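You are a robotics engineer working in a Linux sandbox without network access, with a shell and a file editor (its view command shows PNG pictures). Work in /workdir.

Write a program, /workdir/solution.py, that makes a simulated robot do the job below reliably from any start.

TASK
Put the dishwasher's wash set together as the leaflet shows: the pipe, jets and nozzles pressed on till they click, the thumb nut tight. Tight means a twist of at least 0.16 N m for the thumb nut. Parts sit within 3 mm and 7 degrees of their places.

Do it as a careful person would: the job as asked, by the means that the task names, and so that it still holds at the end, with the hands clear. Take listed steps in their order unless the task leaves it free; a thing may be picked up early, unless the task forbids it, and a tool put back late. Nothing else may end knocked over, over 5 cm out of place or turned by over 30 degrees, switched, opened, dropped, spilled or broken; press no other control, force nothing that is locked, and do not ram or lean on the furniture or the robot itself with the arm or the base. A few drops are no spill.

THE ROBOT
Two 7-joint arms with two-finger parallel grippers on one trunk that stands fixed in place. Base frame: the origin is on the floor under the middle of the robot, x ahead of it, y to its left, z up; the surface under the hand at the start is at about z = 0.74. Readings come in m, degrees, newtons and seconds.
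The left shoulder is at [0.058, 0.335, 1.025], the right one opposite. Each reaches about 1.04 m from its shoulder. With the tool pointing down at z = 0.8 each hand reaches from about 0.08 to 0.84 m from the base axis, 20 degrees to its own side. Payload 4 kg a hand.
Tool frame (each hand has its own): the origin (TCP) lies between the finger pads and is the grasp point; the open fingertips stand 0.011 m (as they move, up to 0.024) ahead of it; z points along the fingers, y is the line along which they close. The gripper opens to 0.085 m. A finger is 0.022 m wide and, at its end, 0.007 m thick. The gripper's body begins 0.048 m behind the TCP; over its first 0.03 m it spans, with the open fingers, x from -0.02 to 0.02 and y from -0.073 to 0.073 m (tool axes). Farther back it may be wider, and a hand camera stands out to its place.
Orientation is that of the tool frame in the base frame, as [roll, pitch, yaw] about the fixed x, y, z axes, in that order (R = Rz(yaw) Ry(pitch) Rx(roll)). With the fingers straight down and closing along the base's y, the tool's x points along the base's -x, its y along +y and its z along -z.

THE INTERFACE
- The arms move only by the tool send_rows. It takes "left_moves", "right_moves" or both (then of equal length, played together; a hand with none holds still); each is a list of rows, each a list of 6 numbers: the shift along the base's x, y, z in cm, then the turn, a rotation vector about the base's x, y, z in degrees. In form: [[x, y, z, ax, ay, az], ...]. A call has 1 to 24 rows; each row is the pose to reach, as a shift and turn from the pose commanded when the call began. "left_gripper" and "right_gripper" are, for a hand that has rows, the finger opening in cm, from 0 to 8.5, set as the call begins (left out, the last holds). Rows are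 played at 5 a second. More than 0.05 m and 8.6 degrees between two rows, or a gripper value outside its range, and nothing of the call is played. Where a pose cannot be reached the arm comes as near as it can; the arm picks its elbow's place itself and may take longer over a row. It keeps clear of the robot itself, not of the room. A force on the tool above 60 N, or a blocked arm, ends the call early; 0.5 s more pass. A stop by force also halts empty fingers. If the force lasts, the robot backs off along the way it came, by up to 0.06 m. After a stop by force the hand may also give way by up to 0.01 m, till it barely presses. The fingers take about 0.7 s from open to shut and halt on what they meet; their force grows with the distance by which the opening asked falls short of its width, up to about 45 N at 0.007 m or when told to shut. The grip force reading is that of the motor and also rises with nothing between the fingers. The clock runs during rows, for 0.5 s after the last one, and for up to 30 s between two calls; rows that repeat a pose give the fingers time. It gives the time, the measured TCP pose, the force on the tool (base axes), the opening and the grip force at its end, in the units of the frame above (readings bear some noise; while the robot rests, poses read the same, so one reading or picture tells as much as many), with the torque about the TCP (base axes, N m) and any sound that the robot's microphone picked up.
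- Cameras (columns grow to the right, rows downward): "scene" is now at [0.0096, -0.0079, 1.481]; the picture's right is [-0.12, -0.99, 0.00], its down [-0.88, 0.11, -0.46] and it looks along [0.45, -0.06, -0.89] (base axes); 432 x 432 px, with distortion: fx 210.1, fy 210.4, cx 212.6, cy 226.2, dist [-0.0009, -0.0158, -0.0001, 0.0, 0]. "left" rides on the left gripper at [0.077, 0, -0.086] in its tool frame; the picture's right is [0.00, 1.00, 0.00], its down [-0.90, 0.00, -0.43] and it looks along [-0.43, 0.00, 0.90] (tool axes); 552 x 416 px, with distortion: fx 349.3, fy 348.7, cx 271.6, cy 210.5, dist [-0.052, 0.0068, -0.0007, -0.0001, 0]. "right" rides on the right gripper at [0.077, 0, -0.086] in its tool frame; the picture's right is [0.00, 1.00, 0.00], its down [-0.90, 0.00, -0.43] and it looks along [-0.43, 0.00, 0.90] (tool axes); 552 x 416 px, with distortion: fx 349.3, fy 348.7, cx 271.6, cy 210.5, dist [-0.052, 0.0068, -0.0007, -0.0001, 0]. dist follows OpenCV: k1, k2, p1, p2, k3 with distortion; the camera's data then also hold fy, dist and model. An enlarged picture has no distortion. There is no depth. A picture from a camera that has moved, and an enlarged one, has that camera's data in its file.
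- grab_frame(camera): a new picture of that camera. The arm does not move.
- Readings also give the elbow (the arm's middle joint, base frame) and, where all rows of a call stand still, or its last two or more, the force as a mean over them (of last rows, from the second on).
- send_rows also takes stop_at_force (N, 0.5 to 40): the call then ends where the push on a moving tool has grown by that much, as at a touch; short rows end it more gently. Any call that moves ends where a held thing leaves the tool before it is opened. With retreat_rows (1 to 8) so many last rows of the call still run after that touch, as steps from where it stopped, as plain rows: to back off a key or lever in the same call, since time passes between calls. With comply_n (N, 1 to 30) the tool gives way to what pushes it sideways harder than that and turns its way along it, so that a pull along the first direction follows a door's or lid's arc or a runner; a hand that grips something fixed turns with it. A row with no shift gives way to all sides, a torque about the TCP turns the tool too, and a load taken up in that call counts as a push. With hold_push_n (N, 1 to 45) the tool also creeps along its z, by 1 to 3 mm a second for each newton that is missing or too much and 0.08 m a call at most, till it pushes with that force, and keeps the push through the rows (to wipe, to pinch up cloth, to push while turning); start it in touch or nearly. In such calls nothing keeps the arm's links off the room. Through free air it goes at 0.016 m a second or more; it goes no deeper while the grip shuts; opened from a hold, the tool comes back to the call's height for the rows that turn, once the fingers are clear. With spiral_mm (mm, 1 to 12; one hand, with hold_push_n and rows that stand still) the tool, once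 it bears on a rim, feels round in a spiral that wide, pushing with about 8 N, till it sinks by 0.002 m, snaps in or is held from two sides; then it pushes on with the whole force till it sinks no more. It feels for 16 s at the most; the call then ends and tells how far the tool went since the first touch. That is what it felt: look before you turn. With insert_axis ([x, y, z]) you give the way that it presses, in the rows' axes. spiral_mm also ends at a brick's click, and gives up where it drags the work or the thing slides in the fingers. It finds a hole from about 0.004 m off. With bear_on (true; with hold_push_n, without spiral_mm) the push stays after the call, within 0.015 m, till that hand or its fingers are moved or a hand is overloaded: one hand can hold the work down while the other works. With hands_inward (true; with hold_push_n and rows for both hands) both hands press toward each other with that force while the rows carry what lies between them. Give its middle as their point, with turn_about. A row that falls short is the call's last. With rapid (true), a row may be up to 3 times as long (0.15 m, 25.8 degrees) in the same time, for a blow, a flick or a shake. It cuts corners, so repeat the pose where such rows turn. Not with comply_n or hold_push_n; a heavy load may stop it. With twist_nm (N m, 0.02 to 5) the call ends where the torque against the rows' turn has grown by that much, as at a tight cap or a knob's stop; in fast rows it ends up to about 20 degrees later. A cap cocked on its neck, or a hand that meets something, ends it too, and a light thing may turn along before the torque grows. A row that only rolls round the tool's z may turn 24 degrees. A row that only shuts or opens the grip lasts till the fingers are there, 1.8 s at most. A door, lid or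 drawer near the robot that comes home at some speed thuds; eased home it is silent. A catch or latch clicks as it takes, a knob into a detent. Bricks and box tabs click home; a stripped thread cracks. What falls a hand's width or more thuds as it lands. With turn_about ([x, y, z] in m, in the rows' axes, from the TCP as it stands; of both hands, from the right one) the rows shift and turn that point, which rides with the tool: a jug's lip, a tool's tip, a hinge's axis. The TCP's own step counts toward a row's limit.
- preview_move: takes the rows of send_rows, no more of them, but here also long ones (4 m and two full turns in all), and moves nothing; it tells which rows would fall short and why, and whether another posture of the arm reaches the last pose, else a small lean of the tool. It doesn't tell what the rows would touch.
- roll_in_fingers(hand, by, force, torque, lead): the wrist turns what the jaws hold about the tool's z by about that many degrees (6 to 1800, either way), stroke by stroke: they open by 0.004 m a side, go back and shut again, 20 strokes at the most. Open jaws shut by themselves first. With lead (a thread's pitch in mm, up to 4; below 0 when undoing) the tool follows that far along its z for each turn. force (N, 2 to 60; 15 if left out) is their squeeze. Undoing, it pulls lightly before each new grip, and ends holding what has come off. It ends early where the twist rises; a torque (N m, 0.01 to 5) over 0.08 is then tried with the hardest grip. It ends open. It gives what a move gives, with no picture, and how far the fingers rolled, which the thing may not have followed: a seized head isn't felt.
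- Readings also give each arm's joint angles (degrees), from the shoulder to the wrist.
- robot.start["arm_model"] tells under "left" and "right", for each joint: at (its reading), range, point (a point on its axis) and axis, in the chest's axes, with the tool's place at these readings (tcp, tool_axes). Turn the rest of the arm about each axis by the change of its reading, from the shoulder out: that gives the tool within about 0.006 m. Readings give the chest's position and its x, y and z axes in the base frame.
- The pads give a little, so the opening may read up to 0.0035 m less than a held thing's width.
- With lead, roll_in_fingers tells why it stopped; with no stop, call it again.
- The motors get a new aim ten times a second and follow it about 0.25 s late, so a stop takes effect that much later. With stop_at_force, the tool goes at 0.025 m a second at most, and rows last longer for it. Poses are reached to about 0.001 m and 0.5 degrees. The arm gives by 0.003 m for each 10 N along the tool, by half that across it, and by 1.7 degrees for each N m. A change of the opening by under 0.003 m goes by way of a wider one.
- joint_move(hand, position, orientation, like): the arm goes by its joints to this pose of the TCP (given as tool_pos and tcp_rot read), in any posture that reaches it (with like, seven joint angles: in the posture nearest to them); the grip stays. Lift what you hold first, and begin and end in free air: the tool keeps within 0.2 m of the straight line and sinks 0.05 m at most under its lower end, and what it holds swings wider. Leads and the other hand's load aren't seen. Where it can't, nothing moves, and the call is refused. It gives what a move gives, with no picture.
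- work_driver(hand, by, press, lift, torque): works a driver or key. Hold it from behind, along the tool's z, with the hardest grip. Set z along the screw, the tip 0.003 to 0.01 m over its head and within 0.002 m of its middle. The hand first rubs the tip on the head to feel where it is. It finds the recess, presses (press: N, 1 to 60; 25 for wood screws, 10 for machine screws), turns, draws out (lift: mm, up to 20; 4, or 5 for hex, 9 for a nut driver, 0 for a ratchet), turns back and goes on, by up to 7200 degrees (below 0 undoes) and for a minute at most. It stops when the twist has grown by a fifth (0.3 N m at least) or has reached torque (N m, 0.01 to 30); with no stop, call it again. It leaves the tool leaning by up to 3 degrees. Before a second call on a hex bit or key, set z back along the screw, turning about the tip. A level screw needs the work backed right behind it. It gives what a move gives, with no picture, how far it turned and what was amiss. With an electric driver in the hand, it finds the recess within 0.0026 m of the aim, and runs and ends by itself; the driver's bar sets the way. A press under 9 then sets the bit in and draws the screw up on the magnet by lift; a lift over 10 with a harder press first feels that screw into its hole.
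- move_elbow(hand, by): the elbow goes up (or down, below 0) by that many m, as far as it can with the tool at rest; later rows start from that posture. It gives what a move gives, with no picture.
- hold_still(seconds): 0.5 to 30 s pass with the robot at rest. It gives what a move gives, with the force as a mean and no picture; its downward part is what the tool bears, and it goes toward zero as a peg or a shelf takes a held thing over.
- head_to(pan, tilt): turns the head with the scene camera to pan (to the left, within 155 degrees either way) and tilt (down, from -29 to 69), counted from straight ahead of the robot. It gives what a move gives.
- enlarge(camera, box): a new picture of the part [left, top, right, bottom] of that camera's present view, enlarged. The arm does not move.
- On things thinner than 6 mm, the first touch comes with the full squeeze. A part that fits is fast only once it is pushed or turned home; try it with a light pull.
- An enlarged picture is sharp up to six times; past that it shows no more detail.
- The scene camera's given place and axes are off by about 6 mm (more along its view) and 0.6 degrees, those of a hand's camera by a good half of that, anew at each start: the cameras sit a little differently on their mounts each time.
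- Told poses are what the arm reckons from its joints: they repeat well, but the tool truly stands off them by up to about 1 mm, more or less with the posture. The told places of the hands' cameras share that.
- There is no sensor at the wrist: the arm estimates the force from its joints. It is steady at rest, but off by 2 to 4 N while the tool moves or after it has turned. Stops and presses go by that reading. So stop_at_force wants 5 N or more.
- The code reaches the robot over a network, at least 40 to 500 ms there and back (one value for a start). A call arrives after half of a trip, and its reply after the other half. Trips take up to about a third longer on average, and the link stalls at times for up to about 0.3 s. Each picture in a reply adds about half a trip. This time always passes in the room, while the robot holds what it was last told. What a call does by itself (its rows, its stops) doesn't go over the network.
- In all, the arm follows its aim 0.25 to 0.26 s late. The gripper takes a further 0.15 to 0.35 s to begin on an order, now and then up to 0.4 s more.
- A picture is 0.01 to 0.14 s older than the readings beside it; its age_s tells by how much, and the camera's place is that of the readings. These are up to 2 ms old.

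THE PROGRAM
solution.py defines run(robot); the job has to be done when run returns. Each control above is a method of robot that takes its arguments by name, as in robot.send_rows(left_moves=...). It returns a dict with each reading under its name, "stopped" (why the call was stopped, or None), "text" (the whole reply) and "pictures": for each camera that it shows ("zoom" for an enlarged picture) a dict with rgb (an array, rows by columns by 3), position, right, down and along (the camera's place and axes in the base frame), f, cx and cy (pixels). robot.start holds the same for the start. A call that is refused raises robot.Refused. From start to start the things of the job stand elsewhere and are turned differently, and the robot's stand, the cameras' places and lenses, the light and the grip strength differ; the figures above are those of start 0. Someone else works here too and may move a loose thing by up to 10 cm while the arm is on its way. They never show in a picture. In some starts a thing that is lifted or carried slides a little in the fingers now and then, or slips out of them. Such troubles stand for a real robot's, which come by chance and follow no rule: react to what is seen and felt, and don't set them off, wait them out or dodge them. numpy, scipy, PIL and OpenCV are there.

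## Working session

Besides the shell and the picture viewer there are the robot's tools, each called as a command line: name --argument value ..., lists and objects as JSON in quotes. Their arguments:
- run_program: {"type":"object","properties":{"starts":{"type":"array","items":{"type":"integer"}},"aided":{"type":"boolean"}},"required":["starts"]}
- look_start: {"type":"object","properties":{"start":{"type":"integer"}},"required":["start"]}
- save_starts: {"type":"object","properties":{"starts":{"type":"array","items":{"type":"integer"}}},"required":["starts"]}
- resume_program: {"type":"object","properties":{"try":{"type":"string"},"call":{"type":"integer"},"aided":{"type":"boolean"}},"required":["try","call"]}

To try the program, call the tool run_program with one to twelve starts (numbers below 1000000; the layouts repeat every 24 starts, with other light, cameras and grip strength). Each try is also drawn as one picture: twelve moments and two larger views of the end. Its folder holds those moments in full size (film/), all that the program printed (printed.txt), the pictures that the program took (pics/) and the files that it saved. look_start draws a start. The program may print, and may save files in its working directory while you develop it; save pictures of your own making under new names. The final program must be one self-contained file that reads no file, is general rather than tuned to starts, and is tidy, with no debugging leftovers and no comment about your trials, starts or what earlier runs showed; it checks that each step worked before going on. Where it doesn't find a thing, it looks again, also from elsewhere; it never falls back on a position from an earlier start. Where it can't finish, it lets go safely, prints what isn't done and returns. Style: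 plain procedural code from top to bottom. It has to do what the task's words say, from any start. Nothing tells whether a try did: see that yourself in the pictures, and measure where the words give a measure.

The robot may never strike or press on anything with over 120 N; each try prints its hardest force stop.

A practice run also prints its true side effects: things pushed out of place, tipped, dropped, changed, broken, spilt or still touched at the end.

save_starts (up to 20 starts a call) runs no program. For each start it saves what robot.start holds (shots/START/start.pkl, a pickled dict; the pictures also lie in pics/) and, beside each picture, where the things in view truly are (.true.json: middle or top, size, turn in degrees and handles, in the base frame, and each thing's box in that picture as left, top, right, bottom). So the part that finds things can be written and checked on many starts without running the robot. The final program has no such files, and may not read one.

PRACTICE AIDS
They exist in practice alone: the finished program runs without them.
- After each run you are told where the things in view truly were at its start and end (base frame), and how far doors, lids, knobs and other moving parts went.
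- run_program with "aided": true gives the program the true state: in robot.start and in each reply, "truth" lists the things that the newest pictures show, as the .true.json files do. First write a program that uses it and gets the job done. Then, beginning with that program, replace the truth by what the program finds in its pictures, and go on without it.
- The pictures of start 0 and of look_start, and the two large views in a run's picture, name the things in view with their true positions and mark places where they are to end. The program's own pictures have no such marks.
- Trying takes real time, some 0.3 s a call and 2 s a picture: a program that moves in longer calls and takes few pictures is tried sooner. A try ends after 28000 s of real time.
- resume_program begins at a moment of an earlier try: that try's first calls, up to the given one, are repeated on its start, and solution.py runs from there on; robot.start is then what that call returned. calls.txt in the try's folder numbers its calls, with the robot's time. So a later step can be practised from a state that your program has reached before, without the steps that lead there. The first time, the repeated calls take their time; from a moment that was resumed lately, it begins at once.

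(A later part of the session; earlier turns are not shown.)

```bash
cd /workdir; wc -l src/*.py; cat src/1_geometry.py src/2_pictures.py
```

```text
   290 src/1_geometry.py
   288 src/2_pictures.py
   331 src/3_finding.py
   251 src/4_motion.py
   113 src/5_survey.py
   264 src/6_planning.py
   473 src/7_handling.py
    91 src/8_job.py
    62 src/9_debug.py
  2163 total
"""Put the dishwasher's wash set together with a two-armed robot.

The head camera surveys the table. Each hand camera is calibrated on the sump plate and then
measures every part before it is gripped, while it is held and after it has been seated.

Lengths are in metres and angles in degrees; only the drawings of the things are in millimetres.
A hand's pose is [x, y, z, yaw, tilt]: yaw is the direction of its camera side, and a positive tilt
swings the fingers toward that side. A thing's place is a 4 x 4 frame at the middle of its
underside; the plate's frame is at the middle of its top, with x along its length.
"""
import cv2
import numpy as np
from scipy import ndimage
from scipy.spatial.transform import Rotation

MM = 0.001
TABLE_Z, TABLE_HALF = 0.74, np.array([0.378, 0.65])
SIDE = {"left": 1, "right": -1}
SHOULDER = {hand: np.array([0.058, 0.335 * side, 1.025]) for hand, side in SIDE.items()}
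UPPER_ARM, FOREARM, WRIST_TO_TCP = 0.4208, 0.3143, 0.3095
CAMERA_POSITION, CAMERA_PITCH = (0.077, 0.0, -0.086), 25.5
WIDE_OPEN = 0.085
FINGER_PLAY = 0.012
HOVER, TRAVEL_TOP = 0.07, TABLE_Z + 0.38
AMPLE_ROOM = 0.03
WALL_GAP = 0.2
SURE = 0.85
TILTS, STEEP_TILTS = (0, 10, -10, 20, -20, 28, -28, 36, 44), (-38, 52, 60)
TILT_RANGE = (-42, 60)

PLATE_HALF, PLATE_HEIGHT = np.array([165, 95]) * MM, 49 * MM
SPINDLE = (0, 20)
SOCKET = (0, -58)
HOLES = [(-110, -40), (110, -40)]

# body: (radius, height) profiles of the turned pieces; top, underside: circles that show there;
# bar: half length, half width at the hub and at the end, height; studs: distances from the hub;
# grip: width, and height of the fingertips; entry: how far the part travels into its seat;
# seat: how high its underside then is above the plate; rests: how it may lean when it has fallen.
PARTS = {
    "basket": dict(body=[[(19, 0), (21.3, 3), (21.3, 35)], [(27.7, 35.5), (27.7, 38.2)]], top=[(17, 38.4)],
                   colour="red", grip=(9, 42), entry=35, seat=-35, rests=(79, 143)),
    "pipe": dict(body=[[(13, 0), (13.7, 2), (13.7, 15)], [(16.9, 15), (16.9, 61), (16, 62)]],
                 top=[(10.3, 61.3)], underside=[(10.8, 0)],
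                 colour="grey", grip=(34, 34), entry=10, seat=1.5, rests=(90, 180), clicks=True),
    "ring": dict(body=[[(15.2, 0), (15.9, 0.8), (15.9, 9.2), (15.2, 10)]],
                 top=[(6.3, 9.2)], underside=[(6.3, 0.8)],
                 colour="white", grip=(32, 1.5), entry=91, seat=69, rests=(90,), reversible=True),
    "wash arm": dict(body=[[(21, 0), (21, 24)]], top=[(20.25, 24), (7.1, 24)],
                     bar=(150, 16, 10.7, 16), studs=(65, 125), stud=(4.5, 23), slant=12,
                     colour="steel", grip=(42, 9), entry=81, seat=79, rests=(10, 20)),
    "jet": dict(body=[[(9.4, 0.2), (9.55, 12.6), (4.7, 17)]], top=[(2.85, 17)], underside=[(4.8, 0.8)],
                colour="blue", grip=(19, 2.5), entry=7, seat=95, rests=(90, 137, 180), clicks=True),
    "spacer": dict(body=[[(11.3, 0), (12, 0.7), (12, 23.3), (11.3, 24)]],
                   top=[(6.3, 23.2)], underside=[(6.3, 0.8)],
                   colour="black", grip=(24, 8), entry=57, seat=103, rests=(90,), reversible=True),
    "rinse arm": dict(body=[[(16, 0), (16, 18)]], top=[(15.2, 18), (7.1, 18)],
                      bar=(140, 7, 7, 14), studs=(58, 112), stud=(3, 21), slant=25,
                      colour="steel", grip=(32, 3), entry=33, seat=127, rests=(10, 20)),
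    "nozzle": dict(body=[[(6.95, 0.2), (7.09, 12.4), (3.4, 16.8)]], top=[(2.07, 16.8)], underside=[(3.3, 0.8)],
                   colour="yellow", grip=(14, 2.5), entry=7, seat=141, rests=(90, 130, 180), clicks=True),
    "nut": dict(body=[[(8.5, 0), (8.5, 5)], [(14.5, 5), (14.5, 15), (13.8, 15.6)]],
                top=[(14, 15.5), (4.35, 15.6)], underside=[(8.5, 0), (4.35, 0)],
                colour="yellow", grip=(29, 5), entry=7, seat=153, rests=(40, 90, 180)),
}
ARMS = {"wash arm": 0, "rinse arm": 90}
CARRIER = {"jet": "wash arm", "nozzle": "rinse arm"}
STEPS = [(kind, index) for kind in PARTS for index in range({"basket": 2, "jet": 4, "nozzle": 4}.get(kind, 1))]
NUT_TRAVEL, NUT_PITCH, NUT_TWIST = 7 * MM, 1.25 * MM, 0.35

# What the program knows at the moment; run() fills it.
world = {}


# ---------------------------------------------------------------- frames and shapes

def wrap(angle, period=360):
    return (angle + period / 2) % period - period / 2


def heading(vector):
    return np.degrees(np.arctan2(vector[1], vector[0]))


def toward(angle):
    angle = np.radians(angle)
    return np.stack([np.cos(angle), np.sin(angle), 0 * angle], -1)


def unit(vectors):
    return vectors / (np.linalg.norm(vectors, axis=-1, keepdims=True) + 1e-12)


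def frame(position=(0, 0, 0), yaw=0.0, pitch=0.0):
    (cy, cp), (sy, sp) = np.cos(np.radians([yaw, pitch])), np.sin(np.radians([yaw, pitch]))
    return np.array([[cy * cp, -sy, -cy * sp, position[0]], [sy * cp, cy, -sy * sp, position[1]],
                     [sp, 0, cp, position[2]], [0, 0, 0, 1]])


def nudge(shift=(0, 0, 0), turn=(0, 0, 0)):
    """The frame of a shift and a rotation vector, or the frames of many."""
    result = np.zeros(np.shape(turn)[:-1] + (4, 4)) + np.eye(4)
    result[..., :3, :3], result[..., :3, 3] = Rotation.from_rotvec(turn, degrees=True).as_matrix(), shift
    return result


def lean_of(place):
    return np.degrees(np.arccos(np.clip(place[2, 2], -1, 1)))


def moved(place, points):
    return np.asarray(points) @ place[:3, :3].T + place[:3, 3]


def tool_frame(pose):
    return frame(pose[:3], pose[3], pose[4]) * [1, -1, -1, 1]


def pose_of(tool):
    return np.array([*tool[:3, 3], heading([-tool[1, 1], tool[0, 1]]), heading([-tool[2, 2], tool[2, 0]])])


def raised(pose, height):
    return pose + [0, 0, height, 0, 0]


def between(a, b, step):
    a, b = np.array(a, float), np.array(b, float)
    return np.linspace(a, b, 2 + int(np.linalg.norm(b - a, axis=-1).max() / step))


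def turned(profile, centre=(0, 0)):
    """Surface points of a convex turned piece."""
    rings = np.vstack([between(a, b, 6) for a, b in zip(profile, profile[1:] + [(2, profile[-1][1])])])
    return np.vstack([r * toward(np.arange(0, 360, 10)) + [*centre, z] for r, z in rings]) * MM


def bar(length, near, far, bottom, top):
    """Surface points of a bar along x that tapers from its middle to both ends."""
    sections = [[(x, -w, bottom), (x, -w, top), (x, w, top), (x, w, bottom)]
                for x, w in [(-length, far), (0, near), (length, far)]]
    rails = np.vstack([between(a, b, 6) for a, b in zip(sections, sections[1:])])
    return np.vstack([between(rails[:, i], rails[:, i + 1], 6) for i in range(3)]).reshape(-1, 3) * MM


def on_leaflet(across, up):
    """Points on the leaflet's leaning board, measured from the middle of its lower edge."""
    across, up = np.meshgrid(across, up)
    return np.stack([0.512 * up, across, 0.859 * up], -1).reshape(-1, 3) * MM


def build_solids():
    """Every thing as a list of convex pieces."""
    solids = {kind: [turned(profile) for profile in part["body"]] for kind, part in PARTS.items()}
    solids["basket"].append(np.vstack([bar(21.3, 4, 4, 38, 54.5), bar(19.8, 2.5, 2.5, 54.5, 56)]))
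    for kind in ARMS:
        (length, near, far, top), (radius, height) = PARTS[kind]["bar"], PARTS[kind]["stud"]
        solids[kind].append(bar(length, near, far, 0, top))
        solids[kind] += [turned([(radius, top), (radius, height)], (end * x, 0))
                         for x in PARTS[kind]["studs"] for end in (-1, 1)]
    solids["plate"] = [bar(165, 95, 95, -4, 0), turned([(19, 0), (19, 11)], SOCKET),
                       turned([(15, 0), (15, 69)], SPINDLE), turned([(6, 69), (6, 146), (4, 160)], SPINDLE)]
    solids["plate"] += [turned([(11, -49), (8, -4)], (x, y)) for x in (-150, 150) for y in (-80, 80)]
    solids["leaflet"] = [on_leaflet(np.linspace(-215, 215, 40), np.linspace(0, 305, 28))]
    return solids


SOLIDS = build_solids()
FLAT_PIECES = [("plate", 0), ("wash arm", 1)]


def fingertip(gap):
    """How far the fingertips stand ahead of the TCP at this opening."""
    return np.sqrt(0.0571 ** 2 - (gap / 2 - 0.0049) ** 2) - 0.0325


def hand_boxes(gap):
    """The hand as boxes [low corner, high corner] in its tool frame, the two pads first."""
    tip, half = fingertip(gap), gap / 2
    fingers = [(0.011, half, half + 0.008, tip - 0.012, tip),
               (0.011, half, half + 0.016, tip - 0.028, tip - 0.012),
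               (0.012, half, half + 0.024, tip - 0.04, tip - 0.028),
               (0.02, half, half + 0.032, tip - 0.06, tip - 0.04),
               (0.02, half, min(half + 0.05, 0.075), -0.06, tip - 0.06)]
    boxes = [[(-x, min(side * near, side * far), back), (x, max(side * near, side * far), front)]
             for x, near, far, back, front in fingers for side in (-1, 1)]
    body = [(-0.02, 0.02, 0.062 + 0.14 * gap, -0.1, -0.048), (-0.038, 0.038, 0.038, -0.16, -0.083),
            (-0.046, 0.046, 0.046, -0.36, -0.14), (0.06, 0.1, 0.024, -0.115, -0.078),
            (0.03, 0.07, 0.01, -0.13, -0.098), (0.03, 0.08, 0.047, -0.165, -0.13),
            (-0.058, -0.03, 0.02, -0.12, -0.072)]
    return np.array(boxes + [[(x0, -y, back), (x1, y, front)] for x0, x1, y, back, front in body])


def corners(boxes):
    return np.stack([boxes[:, [i & 1, i >> 1 & 1, i >> 2], [0, 1, 2]] for i in range(8)], 1)


def arm_surface(hand, elbow, tool):
    """Surface points of the upper arm, the forearm and the hand, drawn generously."""
    wrist, palm = moved(tool, [(0, 0, -WRIST_TO_TCP), (0.015, 0, -0.075)])
    ball = np.vstack([np.cos(a) * toward(np.arange(0, 360, 30)) + [0, 0, np.sin(a)] for a in np.linspace(-1.3, 1.3, 5)])
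    links = [(SHOULDER[hand] + 0.075 * ball, elbow + 0.07 * ball), (elbow + 0.07 * ball, wrist + 0.06 * ball),
             (wrist + 0.06 * ball, palm + 0.11 * ball)]
    return [between(a, b, 0.03).reshape(-1, 3) for a, b in links]


def on_plate(hand, xy=(0, 0), height=0, yaw=0):
    """A place on the plate, where this hand has measured it."""
    return world["plate_for"].get(hand, world["plate"]) @ frame(np.array([*xy, height]) * MM, yaw)


def about_spindle(hand, turn, rise=0.0):
    """The motion that turns things about the spindle."""
    return on_plate(hand, SPINDLE) @ frame((0, 0, rise), turn) @ np.linalg.inv(on_plate(hand, SPINDLE))


def table_height():
    return world["plate"][2, 3] - PLATE_HEIGHT


def of_kind(kind, seated):
    return [thing for thing in world["things"] if thing["kind"] == kind and thing["seated"] == seated]


def nearest_loose(kind, place, within):
    ways = [(np.linalg.norm((thing["place"] - place)[:2, 3]), thing) for thing in of_kind(kind, False)]
    return min(ways + [(within, None)], key=lambda way: way[0])[1]


def body_of(kind):
    return SOLIDS[kind][:len(PARTS[kind]["body"])]


def radius_of(kind):
    return max(radius for profile in PARTS[kind]["body"] for radius, _ in profile) * MM


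def bounds_of(kind):
    return np.array([(points.min(0), points.max(0)) for points in SOLIDS[kind]])


def middle_of(kind, place):
    return moved(place, (0, 0, np.vstack(SOLIDS[kind])[:, 2].max() / 2))


def lowest_of(kind, place):
    return moved(place, np.vstack(SOLIDS[kind] if kind in ARMS else body_of(kind)))[:, 2].min()


def resting_place(kind, lean):
    """The place of a part that leans on level ground, with its middle above the origin."""
    place = frame(pitch=lean)
    return frame((-middle_of(kind, place)[0], 0, -lowest_of(kind, place))) @ place


def at_rest(kind, place, lean):
    """The place of the part on the same spot of the ground, with another lean."""
    spot = (*middle_of(kind, place)[:2], lowest_of(kind, place))
    return frame(spot, heading(place[:, 1]) - 90) @ resting_place(kind, lean)


def nearest_rest(kind, lean):
    return min((0, *PARTS[kind]["rests"]), key=lambda rest: abs(rest - lean))


def over_plate(points, border):
    return (np.abs(moved(np.linalg.inv(world["plate"]), points)[..., :2]) < PLATE_HALF - border).all(-1)


def over_table(points, border):
    return (np.abs(moved(np.linalg.inv(world["table"]), points)[..., :2]) < TABLE_HALF - border).all(-1)


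def has_fallen(kind, place):
    return lean_of(place) > (7 if kind == "basket" else 30)


def spins_freely(kind, place):
    """Whether the part looks the same from all sides at this place."""
    return kind != "basket" and kind not in ARMS and abs(place[2, 2]) > 0.9998


def remember(kind, place, seated=False, score=SURE, inspected=False):
    world["things"].append(dict(kind=kind, place=place, seated=seated, score=min(score, SURE) + inspected, inspected=inspected))


def forget(thing):
    world["things"] = [other for other in world["things"] if other is not thing]


# ---------------------------------------------------------------- readings and pictures

def command(name, **arguments):
    """Call the robot and keep its readings. A refused move counts as one that stopped at once."""
    try:
        reply = getattr(world["robot"], name)(**arguments)
    except world["robot"].Refused as refusal:
        dbg("REFUSED", name, refusal)  #dbg
        return dict(stopped=str(refusal))
    if "left_tool_pos" in reply:
        world["reading"] = reply
    dbg_call(name, arguments, reply)  #dbg
    return reply


def reading(hand, name):
    return np.array(world["reading"][hand + "_" + name], float)


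def wrist_roll(hand):
    return -SIDE[hand] * reading(hand, "joint angles")[6]


def tool_now(hand):
    tool = frame(reading(hand, "tool_pos"))
    tool[:3, :3] = Rotation.from_euler("xyz", reading(hand, "tcp_rot"), degrees=True).as_matrix()
    return tool


def camera_frame(view, correction):
    """Where the camera truly is: the correction holds its shift and turn on its mount, then the
    lean of what carries it."""
    carrier = view["carrier"].copy()
    carrier[:3, :3] = nudge(turn=correction[6:])[:3, :3] @ carrier[:3, :3]
    return carrier @ view["mount"] @ nudge(correction[:3], correction[3:6])


def corrected(view, correction=None):
    correction = world["correction"][view["camera"]] if correction is None else correction
    return dict(view, frame=camera_frame(view, correction))


def hand_view(hand, tool, gap=WIDE_OPEN):
    """The hand camera's view from this tool frame, still without a picture."""
    lens = world["robot"].start["pictures"][hand]
    mount = frame(CAMERA_POSITION, 0, CAMERA_PITCH) @ frame(yaw=90)
    return corrected(dict(camera=hand, carrier=tool, mount=mount, f=lens["f"], size=lens["rgb"].shape[1::-1],
                          centre=np.array([lens["cx"], lens["cy"]]) - 0.5, robot=list(moved(tool, corners(hand_boxes(gap)[:11])))))


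def take_picture(camera, box=None):
    """A new view, free of distortion; with a box, an enlarged one."""
    if box is None:
        picture = command("grab_frame", camera=camera)["pictures"][camera]
    else:
        picture = command("enlarge", camera=camera, box=[int(round(v)) for v in box])["pictures"]["zoom"]
    rgb, f, centre = np.ascontiguousarray(picture["rgb"]), picture["f"], np.array([picture["cx"], picture["cy"]]) - 0.5
    if "dist" in picture:
        lens, ideal = (np.array([[f, 0, centre[0]], [0, fy, centre[1]], [0, 0, 1]]) for fy in (picture["fy"], f))
        maps = cv2.initUndistortRectifyMap(lens, np.array(picture["dist"], float), None, ideal, rgb.shape[1::-1], cv2.CV_32F)
        rgb = cv2.remap(rgb, *maps, cv2.INTER_CUBIC, borderMode=cv2.BORDER_REPLICATE)
    if camera == "scene":
        view = dict(camera=camera, carrier=frame(picture["position"]), mount=frame(), robot=[])
        view["carrier"][:3, :3] = np.transpose([picture["right"], picture["down"], picture["along"]])
    else:
        view = hand_view(camera, tool_now(camera), reading(camera, "finger_gap"))
    for hand in SIDE:
        if hand != camera:
            view["robot"] += arm_surface(hand, reading(hand, "elbow"), tool_now(hand))
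    return corrected(dict(view, rgb=rgb, f=f, centre=centre, size=rgb.shape[1::-1]))


def take_close_up(hand, point, radius):
    """An enlarged view of what lies within this radius of a point."""
    view = hand_view(hand, tool_now(hand))
    size = np.array(view["size"])
    half = size * np.clip(radius * pixels_per_metre(view, point) / size[1], 0.1, 0.5)
    middle = np.clip(project(view, point), half, size - half)
    return take_picture(hand, [*(middle - half), *(middle + half)])


def project(view, points):
    local = (points - view["frame"][:3, 3]) @ view["frame"][:3, :3]
    return view["centre"] + view["f"] * local[..., :2] / np.maximum(local[..., 2:], 0.002)


def back_project(view, pixels, height):
    rays = np.insert((np.asarray(pixels, float) - view["centre"]) / view["f"], 2, 1, axis=-1) @ view["frame"][:3, :3].T
    return view["frame"][:3, 3] + rays * (height - view["frame"][2, 3]) / np.minimum(rays[..., 2:], -0.05)


def pixels_per_metre(view, point):
    return view["f"] / np.linalg.norm(point - view["frame"][:3, 3])


def sample(image, pixels):
    """The image's values at these pixels, and 0 outside it."""
    grid = np.clip(pixels, -9, 30000).reshape(-1, pixels.shape[-2], 2).astype(np.float32)
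    values = np.concatenate([cv2.remap(image, grid[i:i + 30000], None, cv2.INTER_LINEAR) for i in range(0, len(grid), 30000)])
    return values.reshape(pixels.shape[:-1] + image.shape[2:])


def blank_out(image, view, solids, margin=0.0):
    """Set the image to 0 where these convex solids show in it."""
    for points in solids:
        points = points[(points - view["frame"][:3, 3]) @ view["frame"][:3, 2] > 0.02]
        if len(points) > 2:
            hull = cv2.convexHull(np.round(np.clip(project(view, points), -20000, 20000)).astype(np.int32))
            cv2.fillConvexPoly(image, hull, 0)
            cv2.polylines(image, [hull], True, 0, 1 + int(2 * margin * pixels_per_metre(view, points.mean(0))))
    return image


def solids_of(things):
    return [moved(thing["place"], points) for thing in things for points in SOLIDS[thing["kind"]]]


def open_sight(view, solids=(), margin=0.0005):
    """1 where neither the robot nor these solids are in the way."""
    sight = np.pad(np.ones((view["size"][1] - 8, view["size"][0] - 8), np.float32), 4)
    return blank_out(sight, view, [*view["robot"], *solids], margin)


# ---------------------------------------------------------------- fitting edges
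# An outline is an array of tiny segments, each a pair of points on an edge.

def circle_outline(radius, height, centre=(0, 0), count=36):
    angles = np.linspace(0, 360, count, endpoint=False)[:, None] + [0, 0.1]
    return (radius * toward(angles) + [*centre, height]) * MM


def line_outline(a, b, step):
    points = between(a, b, step)[1:-1]
    return np.stack([points, points + 1e-3 * (np.array(b) - a)], 1) * MM


def rectangle_outline(x, y, height, step):
    points = [(-x, -y, height), (x, -y, height), (x, y, height), (-x, y, height)]
    return np.vstack([line_outline(points[i - 1], points[i], step) for i in range(4)])


def plate_outline():
    return np.vstack([rectangle_outline(165, 95, 0, 7)] + [circle_outline(22.7, 0, hole) for hole in HOLES])


def bar_outline(kind):
    """The edges of a spray arm's top, away from its hub."""
    length, near, far, top = PARTS[kind]["bar"]
    edges = []
    for end in (-1, 1):
        edges += [line_outline((end * 26, side * near, top), (end * (length - 8), side * far, top), 3) for side in (-1, 1)]
        edges += [circle_outline(*PARTS[kind]["stud"], (end * x, 0), 10) for x in PARTS[kind]["studs"]]
    return np.vstack(edges)


def silhouette(view, pieces, place, count=60):
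    """The outline that these convex pieces show against their background, in their own frame."""
    edges = []
    for piece in pieces:
        pixels = project(view, moved(place, piece)).astype(np.float32)
        hull = cv2.convexHull(pixels, returnPoints=False)[:, 0]
        loop = np.append(hull, hull[0])
        way = np.append(0, np.cumsum(np.linalg.norm(np.diff(pixels[loop], axis=0), axis=1)))
        stops = way[-1] * (np.arange(count)[:, None] + [0, 0.2]) / count
        outline = np.stack([np.interp(stops, way, axis) for axis in piece[loop].T], -1)
        edges.append(clear_of(view, outline, place, [other for other in pieces if other is not piece]))
    return np.vstack(edges)


def clear_of(view, outline, place, pieces):
    """The segments of a part's outline that these pieces of it don't overlap in the picture."""
    for piece in pieces:
        hull = cv2.convexHull(project(view, moved(place, piece)).astype(np.float32))
        pixels = project(view, moved(place, outline[:, 0])).tolist()
        outline = outline[np.array([cv2.pointPolygonTest(hull, pixel, False) for pixel in pixels]) < 0]
    return outline


def stud_outline(view, kind, seat):
    """The edges of the stud on which a jet or nozzle sits."""
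    radius, height = PARTS[CARRIER[kind]]["stud"][0], PARTS[kind]["entry"]
    profile = [(radius, 0), (radius, height - 0.8), (radius - 0.8, height)]
    return np.vstack([silhouette(view, [turned(profile)], seat), circle_outline(*profile[-1])])


def face_outline(view, kind, place, bevel=0.0):
    """The circles on that end of a part which faces the camera."""
    rise = unit(moved(np.linalg.inv(place), view["frame"][:3, 3]))[2]
    circles = PARTS[kind]["top"] if rise > 0.3 else PARTS[kind].get("underside", []) if rise < -0.3 else []
    edges = [circle_outline(r + side * bevel, z - bevel) for (r, z), side in zip(circles, (1, -1))]
    return np.reshape(edges, (-1, 2, 3))


def part_outline(view, kind, place, bevel=0.0):
    """The edges of a part that can be relied on; the sides of steel parts mirror their surroundings."""
    face = face_outline(view, kind, place, bevel)
    if kind in ARMS:
        return np.vstack([bar_outline(kind)[::3], face])
    if kind == "basket" and not has_fallen(kind, place):
        handle = SOLIDS[kind][-1:]
        face = np.vstack([clear_of(view, face, place, handle), silhouette(view, handle, place)])
    return np.vstack([silhouette(view, body_of(kind), place), face])


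def in_sight(view, outline, place, solids=()):
    return outline[sample(open_sight(view, solids), project(view, moved(place, outline[:, 0]))) > 0.99]


def edge_field(view, blur):
    """How sharply each pixel lies on an edge, as a vector at twice the angle of the edge's normal."""
    image = cv2.GaussianBlur(np.sqrt(view["rgb"].astype(np.float32) + 4), (0, 0), blur)
    dx, dy = (cv2.Sobel(image, -1, *order) * blur / 8 for order in [(1, 0), (0, 1)])
    xx, yy, xy = (dx * dx).sum(2), (dy * dy).sum(2), (dx * dy).sum(2)
    scale = cv2.dilate(xx + yy, np.ones((2 * int(1.5 * blur) + 1,) * 2)) + 0.2 ** 2
    return np.dstack([xx - yy, 2 * xy]) / scale[..., None]


def edge_agreement(view, field, outline, places):
    """For each place, how well the outline lies along edges of the picture (1 at best)."""
    scores = []
    for some in np.array_split(np.asarray(places), 1 + len(places) // 2000):
        points = outline.reshape(-1, 3) @ some[:, :3, :3].transpose(0, 2, 1) + some[:, None, :3, 3]
        pixels = project(view, points).reshape(len(some), -1, 2, 2)
        tx, ty = np.moveaxis(unit(pixels[:, :, 1] - pixels[:, :, 0]), -1, 0)
        values = sample(field, pixels[:, :, 0])
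        scores.append((values[..., 0] * (ty * ty - tx * tx) - values[..., 1] * 2 * tx * ty).mean(1))
    return np.concatenate(scores)


def nearest_edges(image, segments, window):
    """For each segment in the picture: its normal, the offset to the edge, and whether there is one."""
    along = unit(segments[:, 1] - segments[:, 0])
    normal = along[:, ::-1] * [1, -1]
    steps = np.arange(-window - 1.5, window + 1.6, 0.5)
    line = segments[:, :1] + steps[:, None] * normal[:, None]
    profile = sum(sample(image, line + shift * along[:, None]) for shift in (-1.5, 0, 1.5)) / 3
    slope = np.linalg.norm(profile[:, 2:] - profile[:, :-2], axis=2)
    before, here, after, steps = slope[:, :-2], slope[:, 1:-1], slope[:, 2:], steps[2:-2]
    merit = np.sqrt(here) * (here >= before) * (here > after) * np.exp(-0.7 * (steps / window) ** 2)
    best = np.arange(len(segments)), merit.argmax(1)
    bend = np.minimum(before[best] - 2 * here[best] + after[best], -1e-6)
    offset = steps[best[1]] + 0.25 * np.clip((before[best] - after[best]) / bend, -1, 1)
    return normal, offset, (merit[best] > 0) & (here[best] > 2.5)


def fit_edges(views, segments, spread, windows):
    """Find the corrections x for which segments(x), one array for each view, lie on edges.

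    spread tells how large each correction is likely to be, windows how many pixels are searched
    in each round. Returns x and the share of the segments that ended on an edge."""
    images = [cv2.GaussianBlur(view["rgb"].astype(np.float32), (0, 0), 0.9) for view in views]
    spread = np.array(spread, float)
    x = np.zeros(len(spread))
    if min(map(len, segments(x))) < 12:
        return x, 0.0
    for window in windows:
        now = segments(x * spread)
        normal, offset, found = map(np.concatenate, zip(*[nearest_edges(*pair, window) for pair in zip(images, now)]))
        shifts = [np.vstack(segments((x + step) * spread)) - np.vstack(now) for step in 0.01 * np.eye(len(x))]
        jacobian = np.transpose([(shift[:, 0] * normal).sum(1) / 0.01 for shift in shifts])
        miss = offset
        for tolerance in window * np.array([1, 0.5, 0.3, 0.2, 0.2]):
            weighted = jacobian.T * found / (1 + (miss / tolerance) ** 2) / (0.4 * window) ** 2
            step = np.linalg.solve(weighted @ jacobian + np.eye(len(x)), weighted @ offset - x)
            miss = offset - jacobian @ step
        x = x + step
    dbg_fit(views, segments(x * spread), found & (np.abs(miss) < 0.6 * windows[-1]))  #dbg
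    return x * spread, np.mean(found & (np.abs(miss) < 0.6 * windows[-1]))


def fit_place(view, outline, guesses, freedom):
    """Pick the best of the guessed places and refine it; returns the place and the fit's quality.

    freedom is the likely error of that guess: shifts along its axes, then turns about them."""
    if len(outline) < 12:
        return guesses[0], 0.0
    scale = MM * pixels_per_metre(view, guesses[len(guesses) // 2][:3, 3])
    guess = guesses[np.argmax(edge_agreement(view, edge_field(view, max(1.0, 0.5 * scale)), outline, guesses))]
    windows = np.maximum(scale * np.array([1.5, 1, 0.7]), [3, 2.5, 2])
    x, quality = fit_edges([view], lambda x: [project(view, moved(guess @ nudge(x[:3], x[3:]), outline))], freedom, windows)
    return guess @ nudge(x[:3], x[3:]), quality


def spread_out(place, reach, step):
    steps = np.arange(-reach, reach + step / 2, step)
    return [frame((x, y, 0)) @ place for x in steps for y in steps]
```

```bash
cd /workdir; cat src/4_motion.py
```

```text
# ---------------------------------------------------------------- reach, clearance and moves

def arm_shape(hand, poses):
    """The likely elbow and wrist for these poses, and the forearm's direction in the tool's axes."""
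    up, tilt, side = np.array([0, 0, 1.0]), np.radians(poses[..., 4:]), toward(poses[..., 3])
    axes = [side * np.cos(tilt) + up * np.sin(tilt), toward(poses[..., 3] - 90), side * np.sin(tilt) - up * np.cos(tilt)]
    wrist = poses[..., :3] - WRIST_TO_TCP * axes[2]
    reach = np.linalg.norm(wrist - SHOULDER[hand], axis=-1, keepdims=True)
    line = (wrist - SHOULDER[hand]) / reach
    left = unit(np.cross(up, line))
    along = np.minimum((UPPER_ARM ** 2 - FOREARM ** 2 + reach ** 2) / (2 * reach), UPPER_ARM)
    swivel = 0.94 * np.cross(line, left) + 0.34 * SIDE[hand] * left
    elbow = SHOULDER[hand] + along * line + np.sqrt(UPPER_ARM ** 2 - along ** 2) * swivel
    return elbow, wrist, np.array([(unit(wrist - elbow) * axis).sum(-1) for axis in axes])


def strain(hand, poses):
    """0 for an easy pose, 1 where the arm nears one of its limits or has failed several times."""
    elbow, wrist, forearm = arm_shape(hand, poses)
    line = wrist - SHOULDER[hand]
    reach, roll, bend = np.linalg.norm(line, axis=-1), heading(forearm), np.degrees(np.arccos(forearm[2]))
    twist = np.abs(wrap(roll - poses[..., 3] + heading(line.T)))
    lean = ((elbow - SHOULDER[hand]) * toward(heading(line.T))).sum(-1)
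    ranges = [(reach, 0.66, 0.726), (reach, 0.33, 0.262), (np.abs(roll), 120, 158), (bend, 100, 114),
              (bend, 32, 16), (twist, 50, 90), (lean, 0.09, 0.02), (-SIDE[hand] * heading(line.T), 55, 80)]
    result = np.maximum(0, np.max([(value - easy) / (limit - easy) for value, easy, limit in ranges], axis=0))
    for failed_hand, failed in world["setbacks"]:
        alike = (np.abs(wrap(poses - failed)) < [0.07, 0.07, 0.12, 40, 15]) & (failed_hand == hand)
        result = result + 0.15 * alike[..., :3].all(-1) + 0.5 * alike.all(-1)
    return result


def obstacles(*without):
    things = [thing for thing in world["things"] if not any(thing is other for other in without)]
    points = np.vstack([np.zeros((0, 3))] + solids_of(things))
    return points[np.unique(np.round(points / 0.004) @ [1, 1e3, 1e6], return_index=True)[1]]


def box_distance(points, place, boxes):
    local = (points - place[:3, 3]) @ place[:3, :3]
    near = local[((local > boxes[:, 0].min(0) - AMPLE_ROOM) & (local < boxes[:, 1].max(0) + AMPLE_ROOM)).all(1)].T[:, None]
    low, high = boxes.transpose(1, 2, 0)[..., None]
    return np.maximum(low - near, near - high).max(0).min(initial=AMPLE_ROOM)


def clearance(hand, poses, gap, points, load=None):
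    """For each pose, the room between the hand, its forearm and its load and everything else."""
    boxes, rooms = hand_boxes(gap), []
    to_table, (back_wall, left_wall) = np.linalg.inv(world["table"]), TABLE_HALF + WALL_GAP
    for pose, elbow, wrist in zip(poses, *arm_shape(hand, np.array(poses))[:2]):
        tool = tool_frame(pose)
        x, y, z = moved(to_table @ tool, corners(boxes[2:]).reshape(-1, 3)).T
        slope = np.degrees(np.arcsin(unit(elbow - wrist)[2]))
        forearm = np.array([[(0, -0.05, -0.05), (FOREARM, 0.05, 0.05)]])
        room = [box_distance(points, tool, boxes), box_distance(points, frame(wrist, heading(elbow - wrist), slope), forearm),
                z.min() + 0.004, back_wall - x.max(), left_wall - y.max()]
        if load:
            room.append(box_distance(points, tool @ load["hold"], bounds_of(load["kind"])))
        rooms.append(min(room))
    return np.array(rooms)


def turn_between(a, b):
    return Rotation.from_matrix(b[:3, :3] @ a[:3, :3].T).as_rotvec(degrees=True)


def aim_of(hand):
    return pose_of(world["aim"][hand])


def send(hand, poses, gap=None, **options):
    """Play these poses as rows, and keep track of the pose that the arm has been told to hold."""
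    start = world["aim"][hand]
    options[hand + "_moves"] = [np.append(100 * (pose[:3] - start[:3, 3]), turn_between(start, tool_frame(pose))).tolist()
                                for pose in poses]
    if gap is not None:
        options[hand + "_gripper"] = float(100 * gap)
    reply = command("send_rows", **options)
    world["aim"][hand] = tool_frame(poses[-1])
    if "hold_push_n" in options or reply["stopped"] and "twist_nm" in options:
        world["aim"][hand] = tool_now(hand)
    elif reply["stopped"]:
        path = np.array([pose_of(start), *poses])
        path[:, 3] = np.unwrap(path[:, 3], period=360)
        path = np.linspace(path[:-1], path[1:], 100).reshape(-1, 5)
        miss = np.linalg.norm(wrap(path - pose_of(tool_now(hand))) * [1, 1, 1, MM, MM], axis=1)
        world["aim"][hand] = tool_frame(path[miss.argmin()])
    return reply


def trim_aim(hand):
    """At rest in free air the tool stands where it was told to, give or take a little noise."""
    aim, tool = world["aim"][hand], tool_now(hand)
    shift, turn = tool[:3, 3] - aim[:3, 3], turn_between(aim, tool)
    aim[:3, 3] += shift * (1 if np.linalg.norm(shift) > 1.2 * MM else 0.25)
    aim[:3, :3] = nudge(turn=turn * (1 if np.linalg.norm(turn) > 0.9 else 0.25))[:3, :3] @ aim[:3, :3]


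def straight(start, goal, step=0.025):
    """The rows of a straight move."""
    change = wrap(goal - start)
    rows = 1 + int(max(np.linalg.norm(change[:3]) / step, np.linalg.norm(change[3:]) / 7))
    return [start + change * (i + 1) / rows for i in range(rows)]


def glide(hand, goal, **options):
    return send(hand, straight(aim_of(hand), goal), **options)


def swing_hand(hand, by, step=7.6, sink=0.0, **options):
    """Turn the hand about the spindle."""
    shares = np.linspace(0, 1, 2 + min(23, int(abs(by) / step)))[1:]
    return send(hand, [pose_of(about_spindle(hand, by * share, -sink * share) @ world["aim"][hand]) for share in shares], **options)


def set_gap(hand, gap):
    return send(hand, [aim_of(hand)], gap)


def to_polar(hand, pose, roll=None):
    """A pose as the wrist's bearing and distance from the shoulder, height, relative yaw and tilt."""
    _, wrist, forearm = arm_shape(hand, pose)
    line = wrist - SHOULDER[hand]
    roll = heading(forearm) if roll is None else roll
    return np.array([heading(line), np.hypot(*line[:2]), pose[2], roll + wrap(pose[3] - heading(line) - roll), pose[4]])


def from_polar(hand, polar, reach=0.7255):
    """The poses for these polar values, drawn in where the arm would fall short."""
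    bearing, distance, height, yaw, tilt = np.transpose(polar)
    rise = height + WRIST_TO_TCP * np.cos(np.radians(tilt)) - SHOULDER[hand][2]
    distance = np.minimum(distance, np.sqrt(reach ** 2 - rise ** 2))
    lean = WRIST_TO_TCP * np.sin(np.radians(tilt))
    x, y, _ = (SHOULDER[hand] + distance[:, None] * toward(bearing) + lean[:, None] * toward(bearing + yaw)).T
    return np.column_stack([x, y, height, bearing + yaw, tilt])


def route(hand, knots):
    """Poses through these polar knots, three to a row."""
    polar = np.vstack([np.linspace(a, b, 40) for a, b in zip(knots, knots[1:])])
    change = np.diff(from_polar(hand, polar), axis=0)
    rows = np.maximum(np.linalg.norm(change[:, :3], axis=1) / 0.044, np.linalg.norm(change[:, 3:], axis=1) / 7.8)
    rows = np.append(0, np.cumsum(rows + 1e-9))
    stops = np.linspace(0, rows[-1], 3 * int(np.ceil(rows[-1])) + 1)
    return from_polar(hand, np.column_stack([np.interp(stops, rows, values) for values in polar.T]))


def find_route(hand, goal, gap, load):
    """The best of a family of routes: short, clear of everything known and, with a load, low."""
    start, roll = aim_of(hand), wrist_roll(hand)
    first, last = to_polar(hand, start, roll), to_polar(hand, goal)
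    routes = [route(hand, [first, last])]
    for back in (0, 0.08):
        ends = [to_polar(hand, pose - [*(back * tool_frame(pose)[:3, 2]), 0, 0], near)
                for pose, near in [(start, roll), (goal, last[3])]]
        lowest = max(ends[0][2], ends[1][2])
        for share in (0, 0.3, 0.5, 0.7) if load and not back else (0,):
            foot = ends[0] + share * (ends[1] - ends[0]) * [1, 1, 0, 1, 1]
            for height in np.arange(lowest, max(lowest + 0.01, TRAVEL_TOP), 0.035):
                for distance in (0.8, 0.58, 0.45):
                    tops = [np.array([end[0], min(end[1], distance), height, *end[3:]]) for end in (foot, ends[1])]
                    routes.append(route(hand, [first, foot, *tops, ends[1], last]))
    other = other_hand(hand)
    points = np.vstack([obstacles(), *arm_surface(other, reading(other, "elbow"), tool_now(other))])
    lengths = [len(poses) / 3 + (200 * (poses[:, 2].mean() - TABLE_Z) if load else 0) for poses in routes]
    best = np.inf, None
    for cost, poses in sorted(zip(lengths, routes), key=lambda pair: pair[0]):
        cost += 60 * max(0, strain(hand, poses).max() - max(1.0, strain(hand, start)))
        if cost < best[0]:
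            room = clearance(hand, poses, gap, points, load)
            wanted = [0.8 * room[i] + 0.1 * np.linalg.norm(poses[:, :3] - poses[i, :3], axis=1) for i in (0, -1)]
            cost += 3000 * max(0, np.max(np.minimum(np.minimum(*wanted), 0.9 * AMPLE_ROOM) - room))
            if cost < best[0]:
                best = cost, poses
                dbg_room = room.min()  #dbg
    dbg("route", hand, len(best[1]) // 3, "cost", best[0], "room", dbg_room * 1000, "strain", strain(hand, best[1]).max(), "z", best[1][:, 2].mean(), "to", goal)  #dbg
    return best[1]


def other_hand(hand):
    return "right" if hand == "left" else "left"


def follow_route(hand, goal, gap, load):
    """Returns why the hand was stopped on its way, or None."""
    poses = find_route(hand, goal, max(gap or 0, reading(hand, "finger_gap")), load)
    rows = [poses[1], *poses[3:-1:3], poses[-2], goal, goal]
    for part in np.array_split(rows, 1 + (len(rows) - 1) // 22):
        stopped = send(hand, part, gap)["stopped"]
        if stopped:
            break
    trim_aim(hand)
    return stopped


def recover_posture(hand, load):
    """Lift the hand and bring the arm back into its usual posture by its joints."""
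    dbg("RECOVER", hand, reading(hand, "joint angles"))  #dbg
    bearing, distance, _, yaw, tilt = to_polar(hand, aim_of(hand))
    ahead = np.clip(bearing, -40, 40)
    lifted, easy = from_polar(hand, [(bearing, distance, TRAVEL_TOP, yaw, tilt), (ahead, 0.45, TRAVEL_TOP, 0, 0)], 0.68)
    follow_route(hand, lifted, None, load)
    orientation = Rotation.from_matrix(tool_frame(easy)[:3, :3]).as_euler("xyz", degrees=True)
    command("joint_move", hand=hand, position=easy[:3].tolist(), orientation=orientation.tolist(),
            like=[float(-SIDE[hand] * ahead), 20, 0, 75, 0, 85, 0])
    world["aim"][hand] = tool_now(hand)


def travel(hand, goal, gap=None, load=None):
    """Go to a pose through free air; tells whether the hand got there."""
    wrist_flipped, hand_askew = reading(hand, "joint angles")[5] < 0, abs(tool_now(hand)[2, 1]) > 0.08
    if wrist_flipped or hand_askew:
        recover_posture(hand, load)
    stopped = follow_route(hand, goal, gap, load)
    arrived = not stopped and np.linalg.norm(tool_now(hand)[:3, 3] - goal[:3]) < 0.004
    if not arrived and "left the tool" not in str(stopped):
        world["setbacks"].append((hand, goal))
    return arrived


def park(hand):
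    """Swing the arm aside, out of the other arm's way and out of the head camera's view of the table."""
    eye = frame((0, 0, 1.48), heading(world["table"][:, 3]), 40) * [1, -1, -1, 1]
    view = dict(frame=eye, f=100, centre=np.array([150, 150]))
    spots = project(view, table_spots(0.05, 0.05))
    ahead = heading(world["table"][:3, 3] - SHOULDER[hand])
    yaw = np.clip(wrist_roll(hand), -100, 100)
    swings = np.arange(30, 121, 10)
    poses = from_polar(hand, [(ahead + SIDE[hand] * swing, 0.37, TABLE_Z + 0.29, yaw, 0) for swing in swings])
    costs = swings / 1000 + 100 * (AMPLE_ROOM - clearance(hand, poses, WIDE_OPEN, obstacles()))
    costs += np.maximum(0, 0.98 - np.linalg.norm(poses[:, :3] - SHOULDER[other_hand(hand)], axis=1))
    for i, pose in enumerate(poses):
        arm = arm_surface(hand, arm_shape(hand, pose)[0], tool_frame(pose))
        costs[i] += 1 - sample(blank_out(np.ones((300, 300), np.float32), view, arm), spots).mean()
    travel(hand, poses[costs.argmin()], WIDE_OPEN)
    world["parked"].add(hand)


def bring_in(hand):
    """Give this hand the table to itself."""
    if other_hand(hand) not in world["parked"]:
        park(other_hand(hand))
    world["parked"].discard(hand)


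def park_both():
    for hand in SIDE:
        if hand not in world["parked"]:
            park(hand)
```

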